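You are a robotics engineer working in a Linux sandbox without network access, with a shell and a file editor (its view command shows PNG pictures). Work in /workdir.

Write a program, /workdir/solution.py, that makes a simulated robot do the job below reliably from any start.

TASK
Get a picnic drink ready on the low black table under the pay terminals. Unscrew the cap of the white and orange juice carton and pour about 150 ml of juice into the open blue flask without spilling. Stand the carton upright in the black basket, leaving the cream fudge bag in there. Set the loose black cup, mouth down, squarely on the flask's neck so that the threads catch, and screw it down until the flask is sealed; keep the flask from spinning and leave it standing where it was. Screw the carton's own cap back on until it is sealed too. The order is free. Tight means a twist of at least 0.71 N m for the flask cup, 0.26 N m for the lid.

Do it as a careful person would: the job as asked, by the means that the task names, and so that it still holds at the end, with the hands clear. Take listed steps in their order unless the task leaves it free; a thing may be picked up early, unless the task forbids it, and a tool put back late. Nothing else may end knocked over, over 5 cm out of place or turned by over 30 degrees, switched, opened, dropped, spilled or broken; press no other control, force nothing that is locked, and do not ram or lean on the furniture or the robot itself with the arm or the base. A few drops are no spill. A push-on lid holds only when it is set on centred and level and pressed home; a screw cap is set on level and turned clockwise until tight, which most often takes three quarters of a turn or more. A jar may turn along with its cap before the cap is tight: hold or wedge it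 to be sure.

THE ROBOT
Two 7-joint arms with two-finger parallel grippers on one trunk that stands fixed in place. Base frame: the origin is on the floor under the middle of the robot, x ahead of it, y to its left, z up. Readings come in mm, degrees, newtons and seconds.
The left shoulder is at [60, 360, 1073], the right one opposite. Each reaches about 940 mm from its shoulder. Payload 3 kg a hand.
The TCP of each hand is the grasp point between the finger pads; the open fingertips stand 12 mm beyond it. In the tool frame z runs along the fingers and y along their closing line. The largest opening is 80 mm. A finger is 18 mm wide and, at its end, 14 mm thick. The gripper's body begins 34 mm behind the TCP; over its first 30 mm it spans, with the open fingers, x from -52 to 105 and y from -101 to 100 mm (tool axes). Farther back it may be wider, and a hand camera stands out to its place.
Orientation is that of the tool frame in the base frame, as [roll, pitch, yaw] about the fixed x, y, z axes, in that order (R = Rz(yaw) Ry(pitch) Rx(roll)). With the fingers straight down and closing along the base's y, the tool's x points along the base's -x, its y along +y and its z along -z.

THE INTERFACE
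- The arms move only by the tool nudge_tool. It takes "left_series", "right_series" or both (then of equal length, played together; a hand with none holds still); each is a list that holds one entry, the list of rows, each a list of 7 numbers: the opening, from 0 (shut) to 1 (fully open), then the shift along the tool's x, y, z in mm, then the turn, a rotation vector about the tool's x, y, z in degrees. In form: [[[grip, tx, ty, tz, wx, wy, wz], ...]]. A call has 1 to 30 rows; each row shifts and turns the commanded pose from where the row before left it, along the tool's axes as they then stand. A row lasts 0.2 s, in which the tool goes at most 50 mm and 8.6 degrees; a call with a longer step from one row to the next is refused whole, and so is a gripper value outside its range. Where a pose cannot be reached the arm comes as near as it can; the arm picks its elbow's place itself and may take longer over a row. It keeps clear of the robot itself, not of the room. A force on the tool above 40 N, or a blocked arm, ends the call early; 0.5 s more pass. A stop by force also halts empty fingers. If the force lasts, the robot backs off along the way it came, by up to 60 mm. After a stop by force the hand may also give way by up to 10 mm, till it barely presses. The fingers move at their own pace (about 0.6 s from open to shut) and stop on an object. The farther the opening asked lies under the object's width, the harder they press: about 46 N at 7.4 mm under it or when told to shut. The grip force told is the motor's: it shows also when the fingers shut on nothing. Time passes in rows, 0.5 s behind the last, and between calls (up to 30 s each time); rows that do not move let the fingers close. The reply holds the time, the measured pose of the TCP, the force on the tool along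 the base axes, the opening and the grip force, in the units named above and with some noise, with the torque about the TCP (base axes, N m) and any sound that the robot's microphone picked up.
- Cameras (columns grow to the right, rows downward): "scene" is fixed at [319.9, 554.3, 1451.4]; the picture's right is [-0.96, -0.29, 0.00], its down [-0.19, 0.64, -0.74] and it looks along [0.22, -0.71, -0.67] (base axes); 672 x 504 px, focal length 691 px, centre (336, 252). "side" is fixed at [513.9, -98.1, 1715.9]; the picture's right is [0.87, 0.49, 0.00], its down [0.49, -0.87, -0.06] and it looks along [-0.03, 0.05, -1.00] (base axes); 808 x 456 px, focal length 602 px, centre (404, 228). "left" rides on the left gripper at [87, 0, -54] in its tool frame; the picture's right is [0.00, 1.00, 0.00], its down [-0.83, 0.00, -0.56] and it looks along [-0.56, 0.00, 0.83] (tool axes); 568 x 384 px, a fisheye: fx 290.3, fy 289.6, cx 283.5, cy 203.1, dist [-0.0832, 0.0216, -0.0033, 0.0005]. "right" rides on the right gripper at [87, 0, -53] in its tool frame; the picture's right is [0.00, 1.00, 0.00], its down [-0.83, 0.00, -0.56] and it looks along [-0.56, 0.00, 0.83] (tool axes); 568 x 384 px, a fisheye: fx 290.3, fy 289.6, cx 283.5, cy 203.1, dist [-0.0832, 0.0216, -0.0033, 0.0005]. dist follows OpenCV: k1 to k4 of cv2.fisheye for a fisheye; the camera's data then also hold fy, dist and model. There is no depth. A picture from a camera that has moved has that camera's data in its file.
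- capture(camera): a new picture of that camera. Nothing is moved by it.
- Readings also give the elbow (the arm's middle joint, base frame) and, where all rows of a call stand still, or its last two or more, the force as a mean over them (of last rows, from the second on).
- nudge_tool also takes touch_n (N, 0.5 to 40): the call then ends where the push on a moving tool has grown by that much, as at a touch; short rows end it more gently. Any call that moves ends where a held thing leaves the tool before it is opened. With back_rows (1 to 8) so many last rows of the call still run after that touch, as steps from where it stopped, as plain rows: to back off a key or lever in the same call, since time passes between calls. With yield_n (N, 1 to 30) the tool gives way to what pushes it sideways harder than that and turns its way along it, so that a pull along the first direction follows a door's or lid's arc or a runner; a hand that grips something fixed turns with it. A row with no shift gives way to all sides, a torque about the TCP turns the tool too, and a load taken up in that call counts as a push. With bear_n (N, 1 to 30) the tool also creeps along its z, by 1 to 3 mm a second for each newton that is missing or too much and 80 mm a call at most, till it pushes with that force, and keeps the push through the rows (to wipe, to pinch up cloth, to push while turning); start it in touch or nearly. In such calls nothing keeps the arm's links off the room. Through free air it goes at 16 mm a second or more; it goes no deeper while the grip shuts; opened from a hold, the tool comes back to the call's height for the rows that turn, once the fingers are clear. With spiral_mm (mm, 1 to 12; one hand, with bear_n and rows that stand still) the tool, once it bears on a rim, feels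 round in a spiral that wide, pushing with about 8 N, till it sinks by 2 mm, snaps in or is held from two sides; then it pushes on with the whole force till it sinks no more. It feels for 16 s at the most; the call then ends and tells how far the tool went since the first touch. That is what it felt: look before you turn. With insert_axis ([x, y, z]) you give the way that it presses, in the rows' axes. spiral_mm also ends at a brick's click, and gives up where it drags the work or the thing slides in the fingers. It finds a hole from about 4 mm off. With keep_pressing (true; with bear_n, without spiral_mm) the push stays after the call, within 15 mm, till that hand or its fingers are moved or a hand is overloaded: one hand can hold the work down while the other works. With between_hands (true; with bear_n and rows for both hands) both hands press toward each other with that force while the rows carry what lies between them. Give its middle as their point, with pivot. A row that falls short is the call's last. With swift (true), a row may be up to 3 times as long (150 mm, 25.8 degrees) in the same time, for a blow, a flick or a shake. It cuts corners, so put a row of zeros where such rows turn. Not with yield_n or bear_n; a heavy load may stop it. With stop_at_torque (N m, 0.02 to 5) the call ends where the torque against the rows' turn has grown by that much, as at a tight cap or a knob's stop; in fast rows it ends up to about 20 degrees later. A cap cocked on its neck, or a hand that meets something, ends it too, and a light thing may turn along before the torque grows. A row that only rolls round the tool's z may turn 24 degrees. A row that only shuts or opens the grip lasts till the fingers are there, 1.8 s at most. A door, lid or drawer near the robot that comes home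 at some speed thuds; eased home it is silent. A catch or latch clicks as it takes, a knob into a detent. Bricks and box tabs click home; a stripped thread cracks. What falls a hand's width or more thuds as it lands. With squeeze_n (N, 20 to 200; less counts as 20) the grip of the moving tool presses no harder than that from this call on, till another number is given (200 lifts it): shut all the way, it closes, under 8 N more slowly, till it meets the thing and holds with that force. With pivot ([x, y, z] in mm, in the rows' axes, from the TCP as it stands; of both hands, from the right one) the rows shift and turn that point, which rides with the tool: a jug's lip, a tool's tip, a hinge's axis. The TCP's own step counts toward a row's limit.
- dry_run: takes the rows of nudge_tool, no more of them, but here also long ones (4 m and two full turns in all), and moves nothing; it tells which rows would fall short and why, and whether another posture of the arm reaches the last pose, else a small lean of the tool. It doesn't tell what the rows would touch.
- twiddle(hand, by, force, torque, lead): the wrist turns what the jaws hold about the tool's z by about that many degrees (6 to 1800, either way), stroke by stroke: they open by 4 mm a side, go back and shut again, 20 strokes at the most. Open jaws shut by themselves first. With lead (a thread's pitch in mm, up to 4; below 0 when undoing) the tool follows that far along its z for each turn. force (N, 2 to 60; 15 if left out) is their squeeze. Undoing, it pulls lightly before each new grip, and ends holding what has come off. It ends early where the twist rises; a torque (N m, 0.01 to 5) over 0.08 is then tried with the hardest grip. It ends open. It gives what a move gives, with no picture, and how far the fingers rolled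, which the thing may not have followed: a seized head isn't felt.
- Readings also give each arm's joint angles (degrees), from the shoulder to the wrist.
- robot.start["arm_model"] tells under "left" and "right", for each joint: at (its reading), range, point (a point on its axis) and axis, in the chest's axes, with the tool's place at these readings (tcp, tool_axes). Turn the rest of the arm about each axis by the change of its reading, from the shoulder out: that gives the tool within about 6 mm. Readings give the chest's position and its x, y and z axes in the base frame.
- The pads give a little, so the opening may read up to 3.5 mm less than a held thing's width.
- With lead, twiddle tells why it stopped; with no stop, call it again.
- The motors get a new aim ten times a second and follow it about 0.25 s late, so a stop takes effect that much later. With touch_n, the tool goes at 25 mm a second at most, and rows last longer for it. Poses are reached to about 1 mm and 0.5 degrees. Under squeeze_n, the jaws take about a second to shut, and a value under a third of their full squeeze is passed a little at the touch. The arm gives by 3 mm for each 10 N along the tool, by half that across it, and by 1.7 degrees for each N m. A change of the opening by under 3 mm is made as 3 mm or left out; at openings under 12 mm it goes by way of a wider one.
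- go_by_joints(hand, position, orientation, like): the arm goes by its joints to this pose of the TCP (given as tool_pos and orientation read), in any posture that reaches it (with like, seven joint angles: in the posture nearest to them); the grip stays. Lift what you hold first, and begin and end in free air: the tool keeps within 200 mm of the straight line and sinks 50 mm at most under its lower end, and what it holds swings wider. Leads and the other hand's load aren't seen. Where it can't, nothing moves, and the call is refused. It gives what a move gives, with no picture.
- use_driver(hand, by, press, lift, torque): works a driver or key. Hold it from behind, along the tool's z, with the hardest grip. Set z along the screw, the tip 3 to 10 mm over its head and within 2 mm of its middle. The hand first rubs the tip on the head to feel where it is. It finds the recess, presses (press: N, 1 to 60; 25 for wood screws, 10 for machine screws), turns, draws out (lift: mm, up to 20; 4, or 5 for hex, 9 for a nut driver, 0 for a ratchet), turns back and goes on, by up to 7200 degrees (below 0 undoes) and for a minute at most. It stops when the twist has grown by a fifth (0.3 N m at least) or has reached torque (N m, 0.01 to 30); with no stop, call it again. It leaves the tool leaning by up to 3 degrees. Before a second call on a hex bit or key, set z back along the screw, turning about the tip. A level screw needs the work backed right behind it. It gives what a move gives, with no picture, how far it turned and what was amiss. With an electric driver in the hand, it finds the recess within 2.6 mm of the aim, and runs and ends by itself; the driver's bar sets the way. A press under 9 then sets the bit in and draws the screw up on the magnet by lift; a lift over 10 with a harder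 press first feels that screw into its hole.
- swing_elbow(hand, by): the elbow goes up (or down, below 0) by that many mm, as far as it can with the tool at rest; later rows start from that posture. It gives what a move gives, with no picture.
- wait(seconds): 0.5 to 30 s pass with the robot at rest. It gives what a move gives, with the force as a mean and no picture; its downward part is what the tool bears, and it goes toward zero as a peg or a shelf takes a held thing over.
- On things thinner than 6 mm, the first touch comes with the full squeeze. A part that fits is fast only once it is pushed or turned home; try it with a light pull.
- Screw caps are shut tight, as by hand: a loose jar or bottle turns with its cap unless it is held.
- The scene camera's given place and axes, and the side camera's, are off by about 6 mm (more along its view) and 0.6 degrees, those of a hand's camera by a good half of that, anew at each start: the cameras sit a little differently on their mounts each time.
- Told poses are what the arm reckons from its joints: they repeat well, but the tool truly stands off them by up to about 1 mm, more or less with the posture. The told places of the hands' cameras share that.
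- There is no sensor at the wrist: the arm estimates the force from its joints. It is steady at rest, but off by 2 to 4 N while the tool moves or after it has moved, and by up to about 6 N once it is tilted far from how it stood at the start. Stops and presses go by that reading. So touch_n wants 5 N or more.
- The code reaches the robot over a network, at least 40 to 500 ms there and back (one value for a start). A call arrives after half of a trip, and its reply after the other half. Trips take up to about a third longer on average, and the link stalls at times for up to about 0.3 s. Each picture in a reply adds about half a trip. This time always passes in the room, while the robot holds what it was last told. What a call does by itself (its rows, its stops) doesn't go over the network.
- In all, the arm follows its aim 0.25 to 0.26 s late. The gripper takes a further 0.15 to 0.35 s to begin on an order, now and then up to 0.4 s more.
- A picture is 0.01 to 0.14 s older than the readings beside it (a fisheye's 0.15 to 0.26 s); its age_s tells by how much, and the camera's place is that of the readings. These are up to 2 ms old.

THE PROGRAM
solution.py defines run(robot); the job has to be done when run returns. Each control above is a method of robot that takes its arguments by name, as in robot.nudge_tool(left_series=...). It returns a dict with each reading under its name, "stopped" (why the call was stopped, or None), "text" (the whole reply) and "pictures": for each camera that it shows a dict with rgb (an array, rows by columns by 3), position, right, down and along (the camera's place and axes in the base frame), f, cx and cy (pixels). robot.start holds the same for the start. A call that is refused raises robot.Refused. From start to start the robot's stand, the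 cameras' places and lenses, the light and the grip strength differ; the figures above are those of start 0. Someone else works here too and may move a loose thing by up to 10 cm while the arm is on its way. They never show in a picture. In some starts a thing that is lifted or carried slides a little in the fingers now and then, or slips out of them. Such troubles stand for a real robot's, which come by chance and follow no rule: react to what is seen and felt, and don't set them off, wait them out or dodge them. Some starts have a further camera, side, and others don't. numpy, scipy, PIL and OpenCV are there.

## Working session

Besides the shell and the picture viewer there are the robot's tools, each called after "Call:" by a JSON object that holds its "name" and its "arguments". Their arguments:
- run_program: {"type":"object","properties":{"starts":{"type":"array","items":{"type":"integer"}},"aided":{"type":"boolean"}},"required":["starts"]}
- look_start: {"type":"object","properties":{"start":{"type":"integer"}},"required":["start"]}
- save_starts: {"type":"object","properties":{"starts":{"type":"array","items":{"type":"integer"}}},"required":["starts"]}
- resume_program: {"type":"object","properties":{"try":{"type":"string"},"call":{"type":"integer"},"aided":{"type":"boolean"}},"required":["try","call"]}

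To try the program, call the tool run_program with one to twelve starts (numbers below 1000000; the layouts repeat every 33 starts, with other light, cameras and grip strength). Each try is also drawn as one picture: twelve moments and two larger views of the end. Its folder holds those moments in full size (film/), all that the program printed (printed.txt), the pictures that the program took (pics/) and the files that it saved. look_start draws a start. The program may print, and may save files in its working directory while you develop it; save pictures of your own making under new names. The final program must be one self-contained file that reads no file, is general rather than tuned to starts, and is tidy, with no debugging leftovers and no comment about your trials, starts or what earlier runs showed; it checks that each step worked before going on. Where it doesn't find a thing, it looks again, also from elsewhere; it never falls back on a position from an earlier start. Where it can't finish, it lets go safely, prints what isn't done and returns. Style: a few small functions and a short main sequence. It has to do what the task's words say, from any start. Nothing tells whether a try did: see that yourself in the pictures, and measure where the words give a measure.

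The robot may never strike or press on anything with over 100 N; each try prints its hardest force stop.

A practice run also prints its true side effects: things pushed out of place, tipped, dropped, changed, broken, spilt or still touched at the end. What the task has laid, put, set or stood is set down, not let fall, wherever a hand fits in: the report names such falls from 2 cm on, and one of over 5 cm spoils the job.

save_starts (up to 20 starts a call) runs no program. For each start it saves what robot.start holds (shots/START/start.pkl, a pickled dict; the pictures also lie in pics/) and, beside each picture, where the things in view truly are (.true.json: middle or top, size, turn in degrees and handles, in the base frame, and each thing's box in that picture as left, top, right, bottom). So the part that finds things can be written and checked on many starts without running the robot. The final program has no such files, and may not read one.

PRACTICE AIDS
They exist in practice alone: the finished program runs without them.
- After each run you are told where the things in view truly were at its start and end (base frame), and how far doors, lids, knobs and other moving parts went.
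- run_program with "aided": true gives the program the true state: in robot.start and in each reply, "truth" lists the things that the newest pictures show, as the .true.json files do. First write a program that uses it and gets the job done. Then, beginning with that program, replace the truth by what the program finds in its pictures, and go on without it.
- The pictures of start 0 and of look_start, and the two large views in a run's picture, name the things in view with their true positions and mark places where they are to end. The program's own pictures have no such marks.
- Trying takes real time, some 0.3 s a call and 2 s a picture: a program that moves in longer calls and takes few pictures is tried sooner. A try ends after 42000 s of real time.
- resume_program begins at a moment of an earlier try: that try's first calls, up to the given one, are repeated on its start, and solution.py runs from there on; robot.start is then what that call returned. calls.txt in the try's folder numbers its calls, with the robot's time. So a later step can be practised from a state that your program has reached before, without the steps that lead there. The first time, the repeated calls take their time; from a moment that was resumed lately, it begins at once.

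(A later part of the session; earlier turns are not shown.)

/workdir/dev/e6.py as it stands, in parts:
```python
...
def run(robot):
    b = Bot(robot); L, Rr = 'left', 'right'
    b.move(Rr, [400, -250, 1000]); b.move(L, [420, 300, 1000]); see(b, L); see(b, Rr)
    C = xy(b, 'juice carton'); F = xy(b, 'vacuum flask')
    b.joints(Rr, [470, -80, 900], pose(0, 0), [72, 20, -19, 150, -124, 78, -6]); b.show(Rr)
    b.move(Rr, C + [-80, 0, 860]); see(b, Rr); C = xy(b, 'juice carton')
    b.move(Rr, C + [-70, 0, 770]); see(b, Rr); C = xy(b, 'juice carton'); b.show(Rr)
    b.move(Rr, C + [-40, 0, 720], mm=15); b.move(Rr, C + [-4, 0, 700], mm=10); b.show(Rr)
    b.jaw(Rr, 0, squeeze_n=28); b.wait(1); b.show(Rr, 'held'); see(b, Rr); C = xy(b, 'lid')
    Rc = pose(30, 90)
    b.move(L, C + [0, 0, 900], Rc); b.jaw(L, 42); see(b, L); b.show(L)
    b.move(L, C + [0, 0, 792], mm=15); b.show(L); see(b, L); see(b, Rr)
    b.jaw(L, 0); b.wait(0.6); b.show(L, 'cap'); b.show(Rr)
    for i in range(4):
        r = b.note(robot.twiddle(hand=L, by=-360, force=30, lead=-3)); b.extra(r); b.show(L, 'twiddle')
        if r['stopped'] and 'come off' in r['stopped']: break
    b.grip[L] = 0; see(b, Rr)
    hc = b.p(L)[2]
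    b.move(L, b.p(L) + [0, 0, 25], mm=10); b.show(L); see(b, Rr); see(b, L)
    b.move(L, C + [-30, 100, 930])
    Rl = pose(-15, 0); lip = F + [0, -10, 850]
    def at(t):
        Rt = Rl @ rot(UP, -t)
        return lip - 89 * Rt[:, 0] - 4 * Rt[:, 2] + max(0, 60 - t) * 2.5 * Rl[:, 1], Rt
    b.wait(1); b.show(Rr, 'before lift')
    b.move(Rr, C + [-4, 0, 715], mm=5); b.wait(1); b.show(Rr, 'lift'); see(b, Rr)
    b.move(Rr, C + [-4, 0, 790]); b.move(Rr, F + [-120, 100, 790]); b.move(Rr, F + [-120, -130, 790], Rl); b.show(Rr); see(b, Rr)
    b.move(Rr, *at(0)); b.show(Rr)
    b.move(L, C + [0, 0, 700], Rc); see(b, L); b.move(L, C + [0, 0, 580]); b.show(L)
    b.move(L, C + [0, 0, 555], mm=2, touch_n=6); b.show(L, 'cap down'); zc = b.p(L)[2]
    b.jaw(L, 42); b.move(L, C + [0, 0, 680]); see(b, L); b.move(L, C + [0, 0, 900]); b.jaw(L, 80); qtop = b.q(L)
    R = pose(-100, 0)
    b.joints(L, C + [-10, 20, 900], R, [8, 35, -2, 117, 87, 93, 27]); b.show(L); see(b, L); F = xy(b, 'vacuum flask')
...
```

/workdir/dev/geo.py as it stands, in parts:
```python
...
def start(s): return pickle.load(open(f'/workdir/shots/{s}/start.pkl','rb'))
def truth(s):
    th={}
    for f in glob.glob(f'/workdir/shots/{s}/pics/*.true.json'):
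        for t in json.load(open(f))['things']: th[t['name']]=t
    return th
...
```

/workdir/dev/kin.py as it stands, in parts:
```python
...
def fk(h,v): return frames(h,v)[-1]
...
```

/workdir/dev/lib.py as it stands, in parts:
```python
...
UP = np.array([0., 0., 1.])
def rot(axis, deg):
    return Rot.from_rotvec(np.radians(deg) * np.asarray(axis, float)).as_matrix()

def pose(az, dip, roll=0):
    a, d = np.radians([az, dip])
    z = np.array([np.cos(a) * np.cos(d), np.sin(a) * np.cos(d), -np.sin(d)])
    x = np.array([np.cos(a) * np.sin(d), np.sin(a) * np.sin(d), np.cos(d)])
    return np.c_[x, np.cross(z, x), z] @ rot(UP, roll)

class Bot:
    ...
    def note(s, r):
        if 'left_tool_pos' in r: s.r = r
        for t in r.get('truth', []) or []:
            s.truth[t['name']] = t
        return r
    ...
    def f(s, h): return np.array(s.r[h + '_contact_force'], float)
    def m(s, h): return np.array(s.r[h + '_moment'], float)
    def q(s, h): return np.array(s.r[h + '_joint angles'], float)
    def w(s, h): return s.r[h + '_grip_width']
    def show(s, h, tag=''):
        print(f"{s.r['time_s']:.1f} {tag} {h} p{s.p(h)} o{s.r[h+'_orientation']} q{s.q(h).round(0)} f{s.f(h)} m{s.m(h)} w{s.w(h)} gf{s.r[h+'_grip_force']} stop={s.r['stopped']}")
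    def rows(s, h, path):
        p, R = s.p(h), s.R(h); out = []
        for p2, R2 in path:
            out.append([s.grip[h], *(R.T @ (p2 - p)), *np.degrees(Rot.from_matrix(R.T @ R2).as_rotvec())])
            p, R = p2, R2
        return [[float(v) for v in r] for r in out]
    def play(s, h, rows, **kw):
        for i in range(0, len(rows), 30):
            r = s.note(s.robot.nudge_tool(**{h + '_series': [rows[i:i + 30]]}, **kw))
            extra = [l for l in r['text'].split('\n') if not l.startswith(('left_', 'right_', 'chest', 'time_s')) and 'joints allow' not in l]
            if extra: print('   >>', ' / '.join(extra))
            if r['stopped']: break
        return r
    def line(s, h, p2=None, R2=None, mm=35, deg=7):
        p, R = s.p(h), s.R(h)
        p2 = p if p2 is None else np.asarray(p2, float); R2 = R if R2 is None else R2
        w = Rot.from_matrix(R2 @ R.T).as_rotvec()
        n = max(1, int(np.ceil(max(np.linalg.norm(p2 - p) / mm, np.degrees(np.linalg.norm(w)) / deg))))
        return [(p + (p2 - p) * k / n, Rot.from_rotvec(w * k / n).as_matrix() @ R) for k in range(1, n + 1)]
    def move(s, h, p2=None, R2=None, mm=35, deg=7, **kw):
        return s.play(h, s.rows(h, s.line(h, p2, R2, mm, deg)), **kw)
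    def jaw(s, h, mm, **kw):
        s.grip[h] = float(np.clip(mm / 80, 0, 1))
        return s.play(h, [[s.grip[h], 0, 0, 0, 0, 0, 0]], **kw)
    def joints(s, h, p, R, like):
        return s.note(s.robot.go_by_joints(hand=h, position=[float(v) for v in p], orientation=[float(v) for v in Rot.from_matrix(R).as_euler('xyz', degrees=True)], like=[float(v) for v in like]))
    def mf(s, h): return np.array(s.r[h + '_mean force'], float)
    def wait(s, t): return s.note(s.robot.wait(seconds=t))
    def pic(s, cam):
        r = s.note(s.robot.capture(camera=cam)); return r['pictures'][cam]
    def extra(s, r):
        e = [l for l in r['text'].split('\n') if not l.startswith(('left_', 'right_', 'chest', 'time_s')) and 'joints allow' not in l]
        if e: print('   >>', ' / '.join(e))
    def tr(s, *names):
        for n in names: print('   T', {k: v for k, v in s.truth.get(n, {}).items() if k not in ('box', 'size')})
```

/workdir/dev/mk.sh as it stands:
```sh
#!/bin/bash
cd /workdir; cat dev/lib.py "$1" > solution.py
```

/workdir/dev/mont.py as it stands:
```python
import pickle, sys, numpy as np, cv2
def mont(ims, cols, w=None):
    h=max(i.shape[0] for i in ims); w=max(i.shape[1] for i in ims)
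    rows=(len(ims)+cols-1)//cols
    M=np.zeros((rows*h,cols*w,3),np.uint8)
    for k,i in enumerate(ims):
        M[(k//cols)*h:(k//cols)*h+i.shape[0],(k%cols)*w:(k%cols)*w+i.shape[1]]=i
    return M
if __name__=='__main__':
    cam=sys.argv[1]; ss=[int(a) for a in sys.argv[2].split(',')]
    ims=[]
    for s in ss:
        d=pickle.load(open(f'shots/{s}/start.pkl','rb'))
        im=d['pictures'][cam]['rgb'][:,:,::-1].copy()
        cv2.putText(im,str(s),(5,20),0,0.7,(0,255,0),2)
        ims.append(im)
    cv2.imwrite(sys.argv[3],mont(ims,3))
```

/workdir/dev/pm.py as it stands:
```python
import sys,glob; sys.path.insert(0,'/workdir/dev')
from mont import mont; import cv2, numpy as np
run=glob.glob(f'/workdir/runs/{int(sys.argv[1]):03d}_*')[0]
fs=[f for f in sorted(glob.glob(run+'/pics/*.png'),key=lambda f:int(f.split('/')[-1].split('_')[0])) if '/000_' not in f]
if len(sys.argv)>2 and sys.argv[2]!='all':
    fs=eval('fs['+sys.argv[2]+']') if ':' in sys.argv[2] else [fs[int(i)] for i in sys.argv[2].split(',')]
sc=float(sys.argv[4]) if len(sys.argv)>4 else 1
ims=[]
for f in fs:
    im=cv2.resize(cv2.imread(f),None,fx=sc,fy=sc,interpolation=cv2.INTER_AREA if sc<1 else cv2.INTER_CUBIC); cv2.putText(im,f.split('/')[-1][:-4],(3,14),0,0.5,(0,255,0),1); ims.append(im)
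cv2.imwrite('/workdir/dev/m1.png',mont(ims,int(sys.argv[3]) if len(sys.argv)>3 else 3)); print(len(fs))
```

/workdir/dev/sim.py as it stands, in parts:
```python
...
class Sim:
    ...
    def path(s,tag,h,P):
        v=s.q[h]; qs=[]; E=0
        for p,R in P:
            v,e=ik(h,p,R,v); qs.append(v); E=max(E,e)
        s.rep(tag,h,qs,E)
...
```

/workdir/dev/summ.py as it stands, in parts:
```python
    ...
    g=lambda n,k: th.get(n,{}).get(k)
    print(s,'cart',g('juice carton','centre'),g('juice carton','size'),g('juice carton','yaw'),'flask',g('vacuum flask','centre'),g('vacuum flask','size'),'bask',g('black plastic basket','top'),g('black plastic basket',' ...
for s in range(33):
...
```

```bash
cd /workdir; cat >> dev/lib.py <<'E'

import time
class Timed:
    def __init__(s, robot):
        s._r = robot; s.start = robot.start; s.Refused = robot.Refused; s.log = []; s.t = robot.start.get('time_s', 0); print('WALL start', time.strftime('%H:%M:%S'))
    def __getattr__(s, name):
        def call(**kw):
            t = time.time(); r = getattr(s._r, name)(**kw); t2 = r.get('time_s', s.t)
            s.log.append(f"{name[:2]}{t2:.0f}:{time.time() - t:.0f}"); s.t = t2
            return r
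        return call
    def report(s): print('WALL end', time.strftime('%H:%M:%S'), ' '.join(s.log))
def xy(b, n): return np.r_[b.truth[n]['centre'][:2], 0.]
def see(b, cam, tag=''):
    old = {k: v.get('centre') for k, v in b.truth.items()}
    b.pic(cam)
    for k, v in b.truth.items():
        if 'centre' in v and 'terminal' not in k and old.get(k) and np.abs(np.subtract(old[k], v['centre'])).max() > 1.5:
            print('   T', tag, k, old.get(k), '->', v['centre'], v.get('yaw'), v.get('tilt'))
def both(b, pl, pr):
    n = max(len(pl), len(pr)); pl = pl + pl[-1:] * (n - len(pl)); pr = pr + pr[-1:] * (n - len(pr))
    r = b.note(b.robot.nudge_tool(left_series=[b.rows('left', pl)], right_series=[b.rows('right', pr)])); b.extra(r)
E
python3 - <<'E'
import re
s=open('/workdir/dev/lib.py').read()
s=s.replace("            s.truth[t['name']] = t","            if 'centre' in t or 'basket' not in t['name']: s.truth[t['name']] = t")
open('/workdir/dev/lib.py','w').write(s)
E
cat > dev/e8.py <<'E'

L, Rr = 'left', 'right'
def uncap(b):
    both(b, b.line(L, [420, 280, 1000]), b.line(Rr, [400, -220, 1000])); see(b, L); see(b, Rr)
    b.joints(Rr, [470, -80, 900], pose(0, 0), [72, 20, -19, 150, -124, 78, -6])
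    C = xy(b, 'juice carton'); b.move(Rr, C + [-85, 0, 850]); see(b, Rr)
    C = xy(b, 'juice carton'); b.move(Rr, C + [-70, 0, 770]); see(b, Rr); C = xy(b, 'juice carton')
    b.play(Rr, b.rows(Rr, b.line(Rr, C + [-40, 0, 720], mm=20) + [(C + [-40 + 8 * k, 0, 720 - 5 * k], pose(0, 0)) for k in range(1, 5)]))
    b.jaw(Rr, 0, squeeze_n=28); b.show(Rr, 'held'); see(b, Rr); C = xy(b, 'lid')
    b.grip[L] = 38 / 80; Rc = pose(120, 90)
    b.move(L, C + [0, 0, 870], Rc); see(b, L); q7 = b.q(L)[6]
    b.move(L, C + [0, 0, 792], mm=20); see(b, L); b.show(L)
    b.jaw(L, 0); b.show(L, 'cap'); b.show(Rr)
    for i in range(3):
        r = b.note(b.robot.twiddle(hand=L, by=-450, force=30, lead=-3)); b.extra(r); b.show(L, 'twiddle')
        if r['stopped'] and 'come off' in r['stopped']: break
    b.grip[L] = 0; b.move(L, b.p(L) + [0, 0, 6], mm=6); see(b, Rr); see(b, L)
    b.move(L, b.p(L) + [0, 0, 90])
    d = np.degrees(Rot.from_matrix(b.R(L).T @ Rc).as_rotvec()[2]); want = b.q(L)[6] - q7
    d += 360 * round((want - d) / 360); n = int(abs(d) / 22) + 1; print('unroll', d, want)
    b.play(L, [[0, 0, 0, 0, 0, 0, d / n]] * n); b.show(L)
    b.move(L, [520, C[1] + 260, 930], Rc); see(b, L); b.show(L)

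def pour(b, last):
    F = xy(b, 'vacuum flask'); Rl = pose(-10, 0); fw = Rl[:, 1]
    b.wait(.5); b.show(Rr, 'before lift'); p = b.p(Rr)
    b.move(Rr, p + [0, 0, 15], mm=5); b.show(Rr, 'lift'); see(b, Rr)
    def at(t, a=13):
        Rt = Rl @ rot(UP, t); s, c = np.sin(np.radians(max(t, 60))), np.cos(np.radians(max(t, 60)))
        h = 6 + 14 * c + 34.5 * s + max(0, -a - 14 * s + 34.5 * c + 27.5) * c / s + max(0, 55 - t)
        return F + (809 + h) * UP - (a + max(0, 65 - t) * 2.1) * fw - 89 * Rt[:, 0] - 8 * Rt[:, 2], Rt
    b.move(Rr, p + [0, 0, 125]); b.move(Rr, *at(0)); see(b, Rr); see(b, L); F = xy(b, 'vacuum flask')
    b.play(Rr, b.rows(Rr, [at(t) for t in range(5, 56, 5)])); see(b, Rr); b.show(Rr)
    for t in range(62, last, 6):
        b.move(Rr, *at(t), deg=3); a = b.f(Rr); b.wait(.5); c = b.mf(Rr); b.wait(.5); print(t, a, c, b.mf(Rr), b.m(Rr))
    see(b, Rr); see(b, L)
    b.play(Rr, b.rows(Rr, [at(u) for u in np.linspace(t, 0, 14)[1:]])); b.show(Rr)

def basket(b):
    see(b, L); B = xy(b, 'black plastic basket'); y = np.radians(b.truth['black plastic basket']['yaw']); B = B - 15 * np.array([np.cos(y), np.sin(y), 0])
    R = pose(-7, 0); b.move(Rr, B + [0, 0, 810] - 8 * R[:, 2], R); see(b, L); b.show(Rr)
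    b.move(Rr, b.p(Rr) + [0, 0, -98], mm=20); b.show(Rr)
    b.move(Rr, b.p(Rr) + [0, 0, -16], mm=1, touch_n=5); b.show(Rr, 'down'); see(b, Rr)
    S = xy(b, 'juice carton'); z = b.p(Rr)[2] - 700
    b.move(L, S + [0, 0, 880], pose(120, 90)); see(b, L)
    b.move(L, S + [0, 0, 805 + z], mm=20); see(b, L); see(b, Rr); b.show(L)
    b.play(L, [[0] * 7] * 5, bear_n=6); b.show(L, 'bear'); b.show(Rr); see(b, Rr); q7 = b.q(L)[6]
    for i in range(2):
        r = b.note(b.robot.twiddle(hand=L, by=540, force=20, torque=0.42, lead=3)); b.extra(r); b.show(L, 'twiddle'); b.show(Rr)
        if r['stopped']: break
    b.grip[L] = b.w(L) / 80; see(b, Rr); b.tr('lid', 'juice carton')
    b.move(L, b.p(L) + [0, 0, 110]); see(b, Rr)
    b.jaw(Rr, 80); b.move(Rr, b.p(Rr) - 60 * b.R(Rr)[:, 2] + [0, 0, 15], mm=20); see(b, Rr)
    b.grip[L] = 1; b.move(L, [540, S[1] + 200, 930])

def place_cup(b):
    U = xy(b, 'flask cup'); R = pose(-30, 22); z = R[:, 2]
    b.move(Rr, U + [0, 0, 690] - 90 * z, R); see(b, Rr); U = xy(b, 'flask cup')
    b.move(Rr, U + [0, 0, 603] - 60 * z); see(b, Rr); U = xy(b, 'flask cup'); back = 7 * pose(-30, 0)[:, 2]
    b.move(Rr, U + [0, 0, 603] - back, mm=12); b.show(Rr); b.jaw(Rr, 0, squeeze_n=30); b.show(Rr, 'cup'); see(b, Rr); b.tr('flask cup')
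    F = xy(b, 'vacuum flask')
    b.joints(L, F + [0, 170, 890], pose(-90, 20), [0, 26, -5, 135, 85, 94, 18]); b.show(L)
    b.move(Rr, b.p(Rr) + [0, 0, 40], mm=20); b.move(Rr, F + [0, 0, 875] - 110 * pose(-30, 0)[:, 2]); see(b, Rr); b.show(Rr); F = xy(b, 'vacuum flask')
    b.move(Rr, F + [0, 0, 864] - back, mm=20); see(b, Rr); see(b, L); b.tr('flask cup', 'vacuum flask'); b.show(Rr)
    b.move(Rr, b.p(Rr) + [0, 0, -66], mm=1.5, touch_n=6); b.show(Rr, 'cup on'); see(b, L); b.tr('flask cup')
    b.jaw(Rr, 80); b.move(Rr, b.p(Rr) - 70 * z, mm=20); see(b, Rr); b.tr('flask cup')

def screw_cup(b):
    F = xy(b, 'vacuum flask'); R = pose(-5, 0)
    b.move(Rr, F + [0, 0, 720] - 85 * R[:, 2], R); b.move(Rr, F + [0, 0, 655] - 75 * R[:, 2]); see(b, Rr)
    b.move(Rr, F + [0, 0, 655] - 7 * R[:, 2], mm=10); b.show(Rr); b.jaw(Rr, 0, squeeze_n=200); b.show(Rr, 'body'); see(b, Rr); see(b, L)
    zc = b.truth['flask cup']['centre'][2] + 33 - 15
    def at(az, z): return F + [0, 0, z] - 7 * pose(az, 0)[:, 2], pose(az, 20)
    p, R = at(-75, zc); b.move(L, p - 60 * R[:, 2], R); see(b, L); b.move(L, p, mm=12); b.show(L); b.jaw(L, 0)
    for k in range(20):
        m0 = b.m(Rr)[2]; b.show(L, 'gripped')
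        r = b.play(L, b.rows(L, [at(az, zc - min(1, i / 3) * 1.2) for i, az in enumerate(np.linspace(-75, -118, 13)[1:])]), stop_at_torque=0.5)
        b.show(L, f'stroke {k}'); print('     R', b.f(Rr), b.m(Rr) - [0, 0, m0], b.w(Rr))
        az = np.degrees(np.arctan2(b.R(L)[1, 2], b.R(L)[0, 2]))
        if r['stopped']:
            while az > -117 and abs(b.m(Rr)[2] - m0) < 1.15:
                az -= 2; b.move(L, *at(az, zc - 1.2), deg=1); print('     az', round(az), 'L', b.f(L), b.m(L), 'R', b.m(Rr) - [0, 0, m0])
            if abs(b.m(Rr)[2] - m0) >= 1.15: break
        if k % 3 == 2:
            see(b, L); b.tr('flask cup', 'vacuum flask'); zc = b.truth['flask cup']['centre'][2] + 18
        b.grip[L] = 1; rows = [[1, 0, 0, 0, 0, 0, 0]] + b.rows(L, [at(a, zc) for a in np.linspace(az, -75, 7)[1:]]) + [[0, 0, 0, 0, 0, 0, 0]]
        b.play(L, rows); b.grip[L] = 0
    b.jaw(L, 80); b.move(L, b.p(L) - 80 * b.R(L)[:, 2]); see(b, L); see(b, Rr); b.tr('flask cup', 'vacuum flask')
    b.jaw(Rr, 80); b.move(Rr, b.p(Rr) - 75 * b.R(Rr)[:, 2], mm=15); b.move(Rr, b.p(Rr) + [-30, 0, 120]); see(b, Rr)

def run(robot):
    robot = Timed(robot); b = Bot(robot)
    try:
        uncap(b); pour(b, 76); basket(b); place_cup(b); screw_cup(b)
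    finally:
        robot.report()
E
dev/mk.sh dev/e8.py; python3 - <<'E'
import sys; sys.path.insert(0,'/workdir/dev')
from kin import *
import kin
print(pose(-10,0)[:,1], (pose(-10,0)@Rot.from_rotvec([0,0,np.radians(90)]).as_matrix())[:,0])
v=np.array([25,19,4,120,-2,40,-120.]); T=fk('left',v); v[6]+=10; print(np.degrees(Rot.from_matrix(T[:3,:3].T@fk('left',v)[:3,:3]).as_rotvec()))
E
python3 -m pyflakes solution.py 2>/dev/null
```

```text
[-0.17364818 -0.98480775  0.        ] [-1.73648178e-01 -9.84807753e-01  2.22044605e-16]
[-1.87808664e-16  6.77137507e-17 -1.00000000e+01]
```

Call:
{"name": "run_program", "arguments": {"starts": [3,4], "aided": true}}

```text
start 3: the program ran to its end; ended at 260 s after 129 calls; force stops 0; side effects: none; picture: runs/010_start3/film.png
truly, at the start (base frame, mm): juice carton middle [570.0, 80.0, 672.0], turned 180.0 degrees; vacuum flask middle [619.0, -195.0, 682.0], turned -180.0 degrees; black plastic basket top [693.0, 6.0, 558.0], turned -101.0 degrees; left terminal finish key middle [616.0, -261.0, 1010.0], slid to -0.0 (shut 0.0, open 3.0); left terminal remove key middle [625.0, -233.0, 1010.0], slid to -0.0 (shut 0.0, open 3.0); left terminal cancel key middle [634.0, -206.0, 1010.0], slid to -0.0 (shut 0.0, open 3.0); lid middle [570.0, 80.0, 787.0], turned 180.0 degrees; right terminal cancel key middle [531.0, -519.0, 1010.0], slid to -0.0 (shut 0.0, open 3.0); right terminal remove key middle [522.0, -547.0, 1010.0], slid to -0.0 (shut 0.0, open 3.0); right terminal finish key middle [513.0, -574.0, 1010.0], slid to -0.0 (shut 0.0, open 3.0)
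truly, at the end (base frame, mm): juice carton middle [694.0, 19.0, 676.0], turned 173.0 degrees; vacuum flask middle [615.0, -198.0, 682.0], turned 173.0 degrees; black plastic basket top [693.0, 6.0, 558.0], turned -101.0 degrees; flask cup middle [615.0, -198.0, 788.0], turned -177.0 degrees; lid middle [694.0, 19.0, 791.0], turned 78.0 degrees; left terminal cancel key middle [634.0, -206.0, 1010.0], slid to -0.0 (shut 0.0, open 3.0); left terminal remove key middle [625.0, -233.0, 1010.0], slid to -0.0 (shut 0.0, open 3.0); left terminal finish key middle [616.0, -261.0, 1010.0], slid to -0.0 (shut 0.0, open 3.0); fudge bag middle [681.0, -71.0, 604.0], turned -99.0 degrees; laminated offer sheet middle [612.0, -45.0, 555.0], turned -100.0 degrees; black plastic basket middle [693.0, 6.0, 598.0], turned -105.0 degrees; right terminal cancel key middle [531.0, -519.0, 1010.0], slid to -0.0 (shut 0.0, open 3.0); right terminal remove key middle [522.0, -547.0, 1010.0], slid to -0.0 (shut 0.0, open 3.0)
truly, parts that move: left terminal finish key slides from 0 (shut) to 3 (open) mm: -0 at the start, -0 to -0 on the way, -0 at the end; left terminal remove key slides from 0 (shut) to 3 (open) mm: -0 at the start, -0 to -0 on the way, -0 at the end; left terminal cancel key slides from 0 (shut) to 3 (open) mm: -0 at the start, -0 to -0 on the way, -0 at the end; right terminal cancel key slides from 0 (shut) to 3 (open) mm: -0 at the start, -0 to -0 on the way, -0 at the end; right terminal remove key slides from 0 (shut) to 3 (open) mm: -0 at the start, -0 to -0 on the way, -0 at the end; right terminal finish key slides from 0 (shut) to 3 (open) mm: -0 at the start, -0 to -0 on the way, -0 at the end
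9  807.6] o[179.3, -70.1, -114.7] q[29. 70.  6. 59. 73. 70. 55.] f[1.4 0.3 2.8] m[ 0.07  0.05 -0.39] w71.1 gf59.6 stop=stopped in row 12 (left hand): the torque grew by the amount asked; the commanded pose is now the measured one
     R [ 1.9 -3.   1.3] [-0.26  0.04  0.59] 72.5
     az -117 L [-1.6  1.5  7.7] [0.3  0.05 0.24] R [-0.23  0.12 -0.02]
243.4 gripped left p[ 616.5 -187.9  804.8] o[-178.7, -69.9, -76.2] q[ 26.  57.  18.  84. 118.  32.  26.] f[0.3 1.4 1.2] m[-0.08  0.09 -0.06] w72.5 gf60.6 stop=None
   >> stopped in row 2 (left hand): the torque grew by the amount asked; the commanded pose is now the measured one
244.6 stroke 8 left p[ 617.2 -187.7  804.7] o[-179.3, -70.1, -77.7] q[ 26.  57.  19.  84. 114.  33.  29.] f[0.4 3.  0.1] m[-0.38  0.02 -0.59] w72.5 gf59.8 stop=stopped in row 2 (left hand): the torque grew by the amount asked; the commanded pose is now the measured one
     R [ 0.2 -3.8  0.8] [-0.05 -0.19  0.6 ] 72.5
     az -79 L [ 2.2  2.9 -3.2] [-0.34  0.1   0.13] R [-0.03 -0.06 -0.25]
     az -81 L [ 2.6  2.  -4.8] [-0.28 -0.24  0.62] R [-0.13 -0.05 -0.68]
     az -83 L [ 4.6 -0.7 -4.2] [-0.16 -0.24  0.75] R [-0.16  0.1  -1.06]
     az -85 L [ 4.1  0.3 -3.4] [-0.18 -0.4   0.92] R [-0.15  0.08 -1.17]
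   T {'name': 'flask cup', 'centre': [618.0, -195.0, 788.0], 'yaw': -175.0, 'tilt': 0, 'foot_top_z': [755.0, 821.0]}
   T {'name': 'vacuum flask', 'centre': [618.0, -195.0, 682.0], 'yaw': 175.0, 'tilt': 0, 'foot_top_z': [556.0, 809.0]}
WALL end 06:58:04 nu2:6 ca2:2 ca2:2 go6:12 nu8:5 ca8:1 nu10:3 ca10:1 nu12:7 nu15:13 ca15:2 nu17:14 ca17:3 nu19:8 ca19:2 nu21:8 tw52:125 nu53:7 ca53:2 ca53:2 nu55:8 nu57:15 nu60:15 ca60:2 wa61:6 nu63:10 ca63:2 nu65:8 nu67:8 ca67:2 ca67:2 nu70:16 ca70:2 nu72:7 wa73:5 wa75:7 nu76:7 wa77:6 wa78:6 nu79:5 wa80:6 wa82:7 ca82:2 ca82:2 nu86:20 ca86:2 nu87:8 ca87:2 nu89:9 nu92:16 ca92:2 nu95:21 ca95:2 nu97:9 ca97:2 ca97:2 nu99:12 ca99:2 tw128:154 ca128:2 nu129:8 ca129:2 nu131:6 nu132:4 ca132:2 nu135:5 nu137:6 ca137:1 nu138:4 ca138:1 nu140:5 nu142:7 ca142:2 go148:25 nu149:5 nu151:9 ca151:2 nu153:9 ca153:2 ca153:2 nu161:30 nu163:15 ca163:2 nu165:5 nu166:3 ca166:1 nu168:5 nu170:3 ca170:2 nu172:7 nu174:6 ca174:2 ca174:3 nu176:8 ca176:2 nu178:11 nu180:11 nu183:22 nu188:24 nu191:14 nu195:17 nu198:13 ca198:2 nu203:21 nu207:16 nu211:15 nu214:18 nu219:20 nu222:21 ca222:3 nu227:23 nu230:18 nu234:24 nu238:21 nu239:8 nu243:25 nu245:6 nu246:10 nu248:6 nu249:8 nu251:5 nu253:9 nu254:5 ca254:1 ca254:2 nu256:4 nu258:5 nu259:4 ca259:1

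start 4: the program crashed; ended at 0 s after 1 calls; force stops 0; side effects: none; picture: runs/010_start4/film.png
truly, at the start (base frame, mm): juice carton middle [570.0, 180.0, 672.0], turned 180.0 degrees; vacuum flask middle [619.0, -95.0, 682.0], turned 180.0 degrees; black plastic basket top [693.0, 106.0, 558.0], turned -101.0 degrees; left terminal finish key middle [616.0, -161.0, 1010.0], slid to -0.0 (shut 0.0, open 3.0); left terminal remove key middle [625.0, -133.0, 1010.0], slid to -0.0 (shut 0.0, open 3.0); left terminal cancel key middle [634.0, -106.0, 1010.0], slid to -0.0 (shut 0.0, open 3.0); right terminal cancel key middle [531.0, -419.0, 1010.0], slid to -0.0 (shut 0.0, open 3.0); right terminal remove key middle [521.0, -447.0, 1010.0], slid to -0.0 (shut 0.0, open 3.0); right terminal finish key middle [512.0, -474.0, 1010.0], slid to -0.0 (shut 0.0, open 3.0); lid middle [570.0, 180.0, 787.0], turned 180.0 degrees
truly, at the end (base frame, mm): juice carton middle [570.0, 180.0, 672.0], turned 180.0 degrees; vacuum flask middle [619.0, -95.0, 682.0], turned 180.0 degrees; black plastic basket top [693.0, 106.0, 558.0], turned -101.0 degrees; left terminal finish key middle [616.0, -161.0, 1010.0], slid to -0.0 (shut 0.0, open 3.0); left terminal remove key middle [625.0, -133.0, 1010.0], slid to -0.0 (shut 0.0, open 3.0); left terminal cancel key middle [634.0, -106.0, 1010.0], slid to -0.0 (shut 0.0, open 3.0); right terminal cancel key middle [531.0, -419.0, 1010.0], slid to -0.0 (shut 0.0, open 3.0); right terminal remove key middle [521.0, -447.0, 1010.0], slid to -0.0 (shut 0.0, open 3.0); right terminal finish key middle [512.0, -474.0, 1010.0], slid to -0.0 (shut 0.0, open 3.0); lid middle [570.0, 180.0, 787.0],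 turned 180.0 degrees
truly, parts that move: left terminal finish key slides from 0 (shut) to 3 (open) mm: -0 at the start, -0 to -0 on the way, -0 at the end; left terminal remove key slides from 0 (shut) to 3 (open) mm: -0 at the start, -0 to -0 on the way, -0 at the end; left terminal cancel key slides from 0 (shut) to 3 (open) mm: -0 at the start, -0 to -0 on the way, -0 at the end; right terminal cancel key slides from 0 (shut) to 3 (open) mm: -0 at the start, -0 to -0 on the way, -0 at the end; right terminal remove key slides from 0 (shut) to 3 (open) mm: -0 at the start, -0 to -0 on the way, -0 at the end; right terminal finish key slides from 0 (shut) to 3 (open) mm: -0 at the start, -0 to -0 on the way, -0 at the end
WALL start 06:37:04
WALL end 06:37:04 
Traceback (most recent call last):
  File "solution.py", line 187, in run
    uncap(b); pour(b, 76); basket(b); place_cup(b); screw_cup(b)
    ~~~~~^^^
  File "solution.py", line 97, in uncap
    both(b, b.line(L, [420, 280, 1000]), b.line(Rr, [400, -220, 1000])); see(b, L); see(b, Rr)
    ~~~~^^^^^^^^^^^^^^^^^^^^^^^^^^^^^^^^^^^^^^^^^^^^^^^^^^^^^^^^^^^^^^^
  File "solution.py", line 93, in both
    r = b.note(b.robot.nudge_tool(left_series=[b.rows('left', pl)], right_series=[b.rows('right', pr)])); b.extra(r)
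               ~~~~~~~~~~~~~~~~~~^^^^^^^^^^^^^^^^^^^^^^^^^^^^^^^^^^^^^^^^^^^^^^^^^^^^^^^^^^^^^^^^^^^^^^
  File "solution.py", line 79, in call
    t = time.time(); r = getattr(s._r, name)(**kw); t2 = r.get('time_s', s.t)
                         ~~~~~~~~~~~~~~~~~~~^^^^^^
Refused: 1.00125 is not a number from 0 to 1
```

```bash
cd /workdir; cut -c1-260 runs/010_start3/printed.txt | head -120
```

```text
WALL start 06:37:03
14.7 held right p[562.3  80.3 699.4] o[-34.0, -90.0, -145.7] q[  65.   66.  -10.   97. -117.   74.  -11.] f[1.  0.2 1.5] m[-0.28  0.03 -0.04] w65.1 gf25.8 stop=None
   T  crumpled carrier bag [545.0, -96.0, 353.0] -> [587.0, 76.0, 346.0] None None
19.2  left p[570.7  81.  791.7] o[180.0, -0.1, 120.0] q[ 24.  32.   5. 119.  -5.  29. -28.] f[0.4 1.  0.7] m[-0.1  -0.03  0.17] w38.4 gf0.0 stop=None
20.9 cap left p[570.9  81.5 791.6] o[-180.0, -0.1, 120.1] q[ 24.  32.   5. 119.  -5.  29. -28.] f[ 0.3  0.2 -0.4] m[-0.05 -0.06  0.12] w26.1 gf59.8 stop=None
20.9  right p[562.   80.4 699.5] o[124.4, -90.0, 55.8] q[  65.   66.  -10.   97. -117.   74.  -11.] f[ 2.4 -2.2  2.9] m[-0.11  0.17  0.26] w65.1 gf26.1 stop=None
   >> fingers rolled: -341.0 / strokes: 4 / stopped: it has come off its thread and is still held
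51.8 twiddle left p[570.8  80.4 800. ] o[179.7, -0.1, -79.4] q[ 54.  34. -25. 118.  27.  33. 111.] f[-3.3  0.4 -0.2] m[-0.12 -0.36  0.09] w26.4 gf28.0 stop=it has come off its thread and is still held
unroll 160.5987077719689 145.8
57.4  left p[570.   80.3 896.3] o[-179.8, 0.1, 120.7] q[ 37.  20.  -8. 120.   4.  40. -34.] f[-0.4 -0.1  0.8] m[ 0.09 -0.07  0.02] w26.1 gf58.9 stop=None
59.7  left p[523.6 341.4 929.9] o[-179.6, -0.1, 119.5] q[ 20.  -1. -18. 143.  -0.  38. -58.] f[-0.9  1.3  0.1] m[-0.04 -0.17 -0.03] w26.1 gf58.0 stop=None
61.1 before lift right p[562.   80.4 699.5] o[-39.9, -90.0, -139.9] q[  65.   66.  -10.   97. -117.   74.  -11.] f[ 0.2 -0.6  0.7] m[-0.13 -0.12  0.08] w65.1 gf25.7 stop=None
63.2 lift right p[561.5  80.5 714.1] o[134.3, -90.0, 45.9] q[  65.   64.  -11.   99. -117.   73.  -11.] f[ 1.7 -2.  -3.1] m[-0.19  0.06  0.14] w65.1 gf26.2 stop=None
70.5  right p[629.7 -88.3 812.6] o[-89.9, -34.8, -100.1] q[  52.   45.  -13.  119. -125.   73.   47.] f[ 1.1 -2.1 -3.4] m[-0.48  0.11  0.24] w65.3 gf26.2 stop=None
62 [ 1.9 -1.8 -3.9] [ 1.85 -1.65 -3.86] [ 1.86 -1.65 -3.87] [-0.53  0.16  0.19]
68 [ 0.7 -2.3 -3.8] [ 0.96 -2.37 -3.18] [ 0.99 -2.4  -3.18] [-0.55  0.1   0.17]
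74 [ 0.9 -2.5 -2.7] [ 0.78 -2.62 -2.75] [ 0.77 -2.64 -2.77] [-0.31 -0.06  0.21]
85.6  right p[637.9 -46.2 830.1] o[-83.7, -89.4, -106.4] q[  58.   46.  -18.  114. -119.   68.  -11.] f[ 2.1 -1.3 -1.8] m[-0.06 -0.01  0.05] w65.1 gf25.6 stop=None
87.2  right p[688.4  21.4 808.1] o[72.2, -89.6, 100.8] q[  55.   57.  -16.   96. -119.   64.  -18.] f[ 2.4 -0.5 -2.2] m[-0.17  0.05  0.11] w65.1 gf25.6 stop=None
89.1  right p[688.5  20.1 711. ] o[69.3, -89.6, 103.6] q[  53.   71.  -14.   84. -118.   66.  -16.] f[ 1.6 -1.7 -3.5] m[-0.01  0.05  0.18] w65.1 gf25.7 stop=None
   >> stopped in row 11 (right hand): the force on the tool changed by as much as was asked; the commanded pose now lies on the row's line, as far along as the tool got
92.0 down right p[688.8  20.  703.8] o[74.4, -89.6, 98.6] q[  53.   72.  -14.   83. -118.   66.  -16.] f[ 1.  -0.7 -2.8] m[0.   0.05 0.27] w65.1 gf25.8 stop=stopped in row 11 (right hand): the force on the tool changed by as much as was asked; the commanded po
97.0  left p[695.9  18.8 809.1] o[179.8, 0.1, 120.2] q[ 33.  50.  -6.  83.   6.  48. -35.] f[ 0.2 -0.8  0.7] m[0.13 0.02 0.09] w25.9 gf56.9 stop=None
99.2 bear left p[696.8  18.3 805.7] o[179.7, 0.0, 120.3] q[ 33.  50.  -6.  82.   6.  47. -35.] f[-2.5  0.5  7.6] m[-0.02 -0.12  0.16] w25.9 gf56.3 stop=None
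99.2  right p[688.9  19.6 703.8] o[109.3, -89.7, 63.6] q[  53.   72.  -14.   83. -118.   66.  -16.] f[ 3.4 -2.5 -3.9] m[0.03 0.14 0.18] w65.1 gf26.8 stop=None
   >> fingers rolled: 286.0 / strokes: 4 / stopped: the twist at the wrist rose to the torque asked for
127.5 twiddle left p[698.   20.5 798.6] o[179.8, -0.1, 10.1] q[  12.   53.   20.   82.  -22.   49. -131.] f[-1.2  0.8  1. ] m[-0.09 -0.18  0.07] w41.3 gf0.0 stop=the twist at the wrist rose to the torque asked for
127.5  right p[688.2  20.2 703.5] o[88.0, -89.6, 85.0] q[  53.   72.  -14.   83. -118.   66.  -16.] f[ 0.5 -1.3  1. ] m[-0.14 -0.18  0.15] w65.1 gf26.1 stop=the twist at the wrist rose to the torque asked for
   T {'name': 'lid', 'centre': [698.0, 20.0, 791.0], 'yaw': 78.0, 'tilt': 1, 'foot_top_z': [785.0, 797.0]}
   T {'name': 'juice carton', 'centre': [696.0, 19.0, 676.0], 'yaw': 173.0, 'tilt': 1, 'foot_top_z': [559.0, 794.0]}
140.5  right p[ 511.5 -146.5  602.6] o[179.9, -68.1, -29.9] q[  51.   64.   -7.  113. -101.   61.   -2.] f[2.3 1.  3. ] m[-0.15  0.2  -0.02] w80.0 gf0.1 stop=None
142.0 cup right p[ 511.4 -146.4  602.8] o[180.0, -68.1, -30.0] q[  51.   64.   -7.  113. -101.   61.   -2.] f[2.4 0.8 2.8] m[-0.12  0.18 -0.03] w72.2 gf29.0 stop=None
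   T {'name': 'flask cup', 'centre': [518.0, -150.0, 589.0], 'yaw': 180.0, 'tilt': 0, 'foot_top_z': [556.0, 622.0]}
147.7  left p[619.1 -25.3 889.3] o[-179.8, -69.9, -90.2] q[ 31.  36.  -9. 108.  99.  64.  40.] f[ 0.3  1.3 -1.1] m[-0.46  0.34 -0.04] w80.0 gf0.0 stop=None
151.0  right p[ 524.2 -139.9  874.5] o[180.0, -68.1, -30.0] q[ 52.  19. -10. 138. -96.  60. -25.] f[ 2.6 -1.   0.8] m[-0.05  0.07 -0.08] w71.5 gf25.2 stop=None
   T {'name': 'flask cup', 'centre': [620.0, -194.0, 850.0], 'yaw': 177.0, 'tilt': 0, 'foot_top_z': [817.0, 883.0]}
   T {'name': 'vacuum flask', 'centre': [619.0, -195.0, 682.0], 'yaw': 180.0, 'tilt': 0, 'foot_top_z': [556.0, 809.0]}
153.2  right p[ 613.4 -190.7  864.3] o[180.0, -68.0, -29.9] q[  44.   26.  -15.  129. -106.   52.  -25.] f[ 2.1 -0.1  1.4] m[-0.16  0.13 -0.01] w71.5 gf25.8 stop=None
   >> stopped in row 11 (right hand): the force on the tool changed by as much as was asked; the commanded pose now lies on the row's line, as far along as the tool got
163.4 cup on right p[ 614.  -191.4  805.9] o[179.9, -68.1, -29.9] q[  43.   35.  -14.  125. -108.   52.  -18.] f[ 0.9 -1.6  0.9] m[-0.16 -0.04  0.19] w71.5 gf25.3 stop=stopped in row 11 (right hand): the force on the tool changed by as much as was asked; the c
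   T {'name': 'flask cup', 'centre': [621.0, -195.0, 792.0], 'yaw': 177.0, 'tilt': 1, 'foot_top_z': [758.0, 825.0]}
   T {'name': 'flask cup', 'centre': [618.0, -195.0, 791.0], 'yaw': 177.0, 'tilt': 0, 'foot_top_z': [758.0, 825.0]}
171.9  right p[ 610.9 -194.8  654.7] o[100.6, -89.9, 74.4] q[  49.   68.  -16.  115. -134.   81.   12.] f[ 1.9 -1.8  2.5] m[-0.27  0.13  0.05] w80.0 gf0.1 stop=None
173.7 body right p[ 611.3 -194.   654.9] o[106.9, -89.9, 68.1] q[  49.   68.  -16.  115. -134.   81.   12.] f[ 2.2 -2.8  2.3] m[-0.23 -0.04  0.1 ] w73.1 gf60.5 stop=None
178.0  left p[ 616.  -188.6  809.5] o[-179.8, -70.0, -75.2] q[ 42.  54.  -1.  87. 126.  41.  34.] f[ 1.3  1.3 -0.3] m[-0.36  0.11 -0.18] w80.0 gf0.0 stop=None
179.8 gripped left p[ 616.5 -188.3  809.8] o[179.9, -70.0, -75.0] q[ 41.  54.  -1.  87. 126.  41.  34.] f[ 1.6  2.1 -1.5] m[-0.48  0.03 -0.18] w71.9 gf60.5 stop=None
183.4 stroke 0 left p[ 620.7 -188.7  809.4] o[179.8, -69.9, -117.5] q[36. 72. -8. 56. 83. 78. 55.] f[-0.5 -1.7  5.9] m[-0.01  0.29  0.  ] w71.9 gf59.5 stop=None
     R [ 0.2 -2.1  3. ] [-0.2   0.07 -0.16] 72.9
187.6 gripped left p[ 615.5 -188.4  807.3] o[-179.8, -70.1, -75.2] q[ 39.  54.   1.  86. 125.  40.  33.] f[ 1.1  3.  -0.4] m[-0.22  0.19 -0.11] w71.6 gf59.8 stop=None
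190.7 stroke 1 left p[ 621.2 -188.9  806.8] o[179.8, -69.9, -118.2] q[34. 73. -6. 54. 80. 78. 55.] f[-2.2  1.   0.1] m[0.05 0.47 0.28] w71.6 gf60.2 stop=None
     R [ 2.9 -1.8  1.2] [-0.07 -0.06 -0.18] 72.8
194.6 gripped left p[ 616.6 -188.4  809.1] o[-179.9, -70.3, -75.0] q[ 38.  54.   3.  86. 125.  40.  32.] f[1.5 1.5 2.1] m[-0.06  0.13 -0.15] w72.5 gf60.1 stop=None
197.6 stroke 2 left p[ 620.6 -188.6  808.4] o[180.0, -70.1, -118.1] q[34. 72. -4. 55. 80. 77. 55.] f[-1.3 -2.4  5.4] m[0.04 0.22 0.26] w72.5 gf59.9 stop=None
     R [ 0.3 -0.3  1.4] [-0.18  0.05 -0.07] 72.8
   T {'name': 'flask cup', 'centre': [618.0, -194.0, 790.0], 'yaw': 47.0, 'tilt': 0, 'foot_top_z': [757.0, 823.0]}
   T {'name': 'vacuum flask', 'centre': [618.0, -194.0, 682.0], 'yaw': 179.0, 'tilt': 0, 'foot_top_z': [556.0, 809.0]}
202.8 gripped left p[ 616.1 -188.1  807.8] o[-180.0, -69.9, -74.9] q[ 36.  54.   6.  86. 123.  38.  32.] f[1.7 1.2 0.7] m[-0.2   0.12 -0.14] w72.0 gf60.2 stop=None
206.7 stroke 3 left p[ 620.3 -188.5  807.1] o[179.8, -69.8, -118.0] q[33. 72. -2. 55. 78. 76. 55.] f[ 0.6 -1.   5.2] m[0.03 0.19 0.09] w72.0 gf59.7 stop=None
     R [ 0.  -3.   2.5] [-0.19  0.1   0.08] 72.7
210.7 gripped left p[ 616.4 -188.4  806.7] o[179.9, -70.2, -74.8] q[ 35.  55.   8.  86. 123.  38.  30.] f[0.8 1.6 0. ] m[-0.18  0.27 -0.04] w71.2 gf59.7 stop=None
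214.5 stroke 4 left p[ 620.7 -188.4  806.8] o[-179.7, -70.0, -118.3] q[32. 72. -0. 55. 76. 75. 55.] f[-2.  -0.5  1. ] m[ 0.05 -0.05  0.27] w71.2 gf60.0 stop=None
     R [ 1.1 -0.4  3.7] [-0.31  0.05  0.09] 72.7
219.3 gripped left p[ 616.8 -188.6  809.2] o[-179.2, -69.9, -75.7] q[ 34.  55.   9.  86. 122.  36.  30.] f[1.1 2.6 2.4] m[-0.22  0.08 -0.19] w72.5 gf60.3 stop=None
222.4 stroke 5 left p[ 621.2 -188.7  808.4] o[-179.7, -70.0, -118.3] q[31. 72.  1. 55. 75. 75. 55.] f[-0.5 -0.5  7.8] m[-0.15 -0.13  0.12] w72.5 gf59.5 stop=None
     R [ 0.7 -2.1  0.6] [-0.22 -0.03 -0.01] 72.5
   T {'name': 'flask cup', 'centre': [618.0, -194.0, 789.0], 'yaw': -82.0, 'tilt': 0, 'foot_top_z': [756.0, 822.0]}
   T {'name': 'vacuum flask', 'centre': [618.0, -194.0, 682.0], 'yaw': 178.0, 'tilt': 0, 'foot_top_z': [556.0, 809.0]}
227.0 gripped left p[ 615.4 -187.9  804.6] o[179.6, -70.1, -74.6] q[ 31.  56.  13.  85. 121.  35.  29.] f[0.2 1.3 2.2] m[-0.36  0.09  0.16] w72.2 gf59.8 stop=None
230.1 stroke 6 left p[ 620.3 -188.2  804.5] o[179.7, -69.8, -117.9] q[30. 72.  2. 55. 73. 74. 56.] f[-1.8  0.1 -4.6] m[0.12 0.22 0.24] w72.2 gf59.7 stop=None
     R [ 2.8 -2.9  4.3] [-0.04  0.   -0.13] 72.5
234.5 gripped left p[ 616.8 -188.5  808. ] o[179.6, -70.1, -74.5] q[ 29.  56.  15.  85. 120.  34.  28.] f[1.3 1.4 1.5] m[-0.16  0.2  -0.13] w71.1 gf59.4 stop=None
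   >> stopped in row 12 (left hand): the torque grew by the amount asked; the commanded pose is now the measured one
237.7 stroke 7 left p[ 620.5 -188.9  807.6] o[179.3, -70.1, -114.7] q[29. 70.  6. 59. 73. 70. 55.] f[1.4 0.3 2.8] m[ 0.07  0.05 -0.39] w71.1 gf59.6 stop=stopped in row 12 (left hand): the torque grew by the amount asked; the commanded pose is now the measured 
     R [ 1.9 -3.   1.3] [-0.26  0.04  0.59] 72.5
     az -117 L [-1.6  1.5  7.7] [0.3  0.05 0.24] R [-0.23  0.12 -0.02]
243.4 gripped left p[ 616.5 -187.9  804.8] o[-178.7, -69.9, -76.2] q[ 26.  57.  18.  84. 118.  32.  26.] f[0.3 1.4 1.2] m[-0.08  0.09 -0.06] w72.5 gf60.6 stop=None
   >> stopped in row 2 (left hand): the torque grew by the amount asked; the commanded pose is now the measured one
244.6 stroke 8 left p[ 617.2 -187.7  804.7] o[-179.3, -70.1, -77.7] q[ 26.  57.  19.  84. 114.  33.  29.] f[0.4 3.  0.1] m[-0.38  0.02 -0.59] w72.5 gf59.8 stop=stopped in row 2 (left hand): the torque grew by the amount asked; the commanded pose is now the mea
     R [ 0.2 -3.8  0.8] [-0.05 -0.19  0.6 ] 72.5
     az -79 L [ 2.2  2.9 -3.2] [-0.34  0.1   0.13] R [-0.03 -0.06 -0.25]
     az -81 L [ 2.6  2.  -4.8] [-0.28 -0.24  0.62] R [-0.13 -0.05 -0.68]
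     az -83 L [ 4.6 -0.7 -4.2] [-0.16 -0.24  0.75] R [-0.16  0.1  -1.06]
     az -85 L [ 4.1  0.3 -3.4] [-0.18 -0.4   0.92] R [-0.15  0.08 -1.17]
   T {'name': 'flask cup', 'centre': [618.0, -195.0, 788.0], 'yaw': -175.0, 'tilt': 0, 'foot_top_z': [755.0, 821.0]}
   T {'name': 'vacuum flask', 'centre': [618.0, -195.0, 682.0], 'yaw': 175.0, 'tilt': 0, 'foot_top_z': [556.0, 809.0]}
WALL end 06:58:04 nu2:6 ca2:2 ca2:2 go6:12 nu8:5 ca8:1 nu10:3 ca10:1 nu12:7 nu15:13 ca15:2 nu17:14 ca17:3 nu19:8 ca19:2 nu21:8 tw52:125 nu53:7 ca53:2 ca53:2 nu55:8 nu57:15 nu60:15 ca60:2 wa61:6 nu63:10 ca63:2 nu65:8 nu67:8 ca67:2 ca67:2 nu70:16 ca70:2 nu72:7 w
```

```bash
cd /workdir; python3 dev/pm.py 10 all 7 0.42 2>&1; ls runs
```

```text
Traceback (most recent call last):
  File "/workdir/dev/pm.py", line 11, in <module>
    cv2.imwrite('/workdir/dev/m1.png',mont(ims,int(sys.argv[3]) if len(sys.argv)>3 else 3)); print(len(fs))
                                      ~~~~^^^^^^^^^^^^^^^^^^^^^^^^^^^^^^^^^^^^^^^^^^^^^^^^
  File "/workdir/dev/mont.py", line 3, in mont
    h=max(i.shape[0] for i in ims); w=max(i.shape[1] for i in ims)
ValueError: max() iterable argument is empty
003_start0
004_start1
005_start0
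006_start0
007_start0
008_start0
009_start0
010_start3
010_start4
```

```bash
cd /workdir; sed -i "s|^run=.*|a=sys.argv[1].split('_'); run=glob.glob(f'/workdir/runs/{int(a[0]):03d}_'+('start'+a[1] if len(a)>1 else '*'))[0]|" dev/pm.py; python3 dev/pm.py 10_3 :20 5 0.55; cp dev/m1.png dev/m2.png; python3 dev/pm.py 10_3 20: 5 0.55
```

```text
20
23
```

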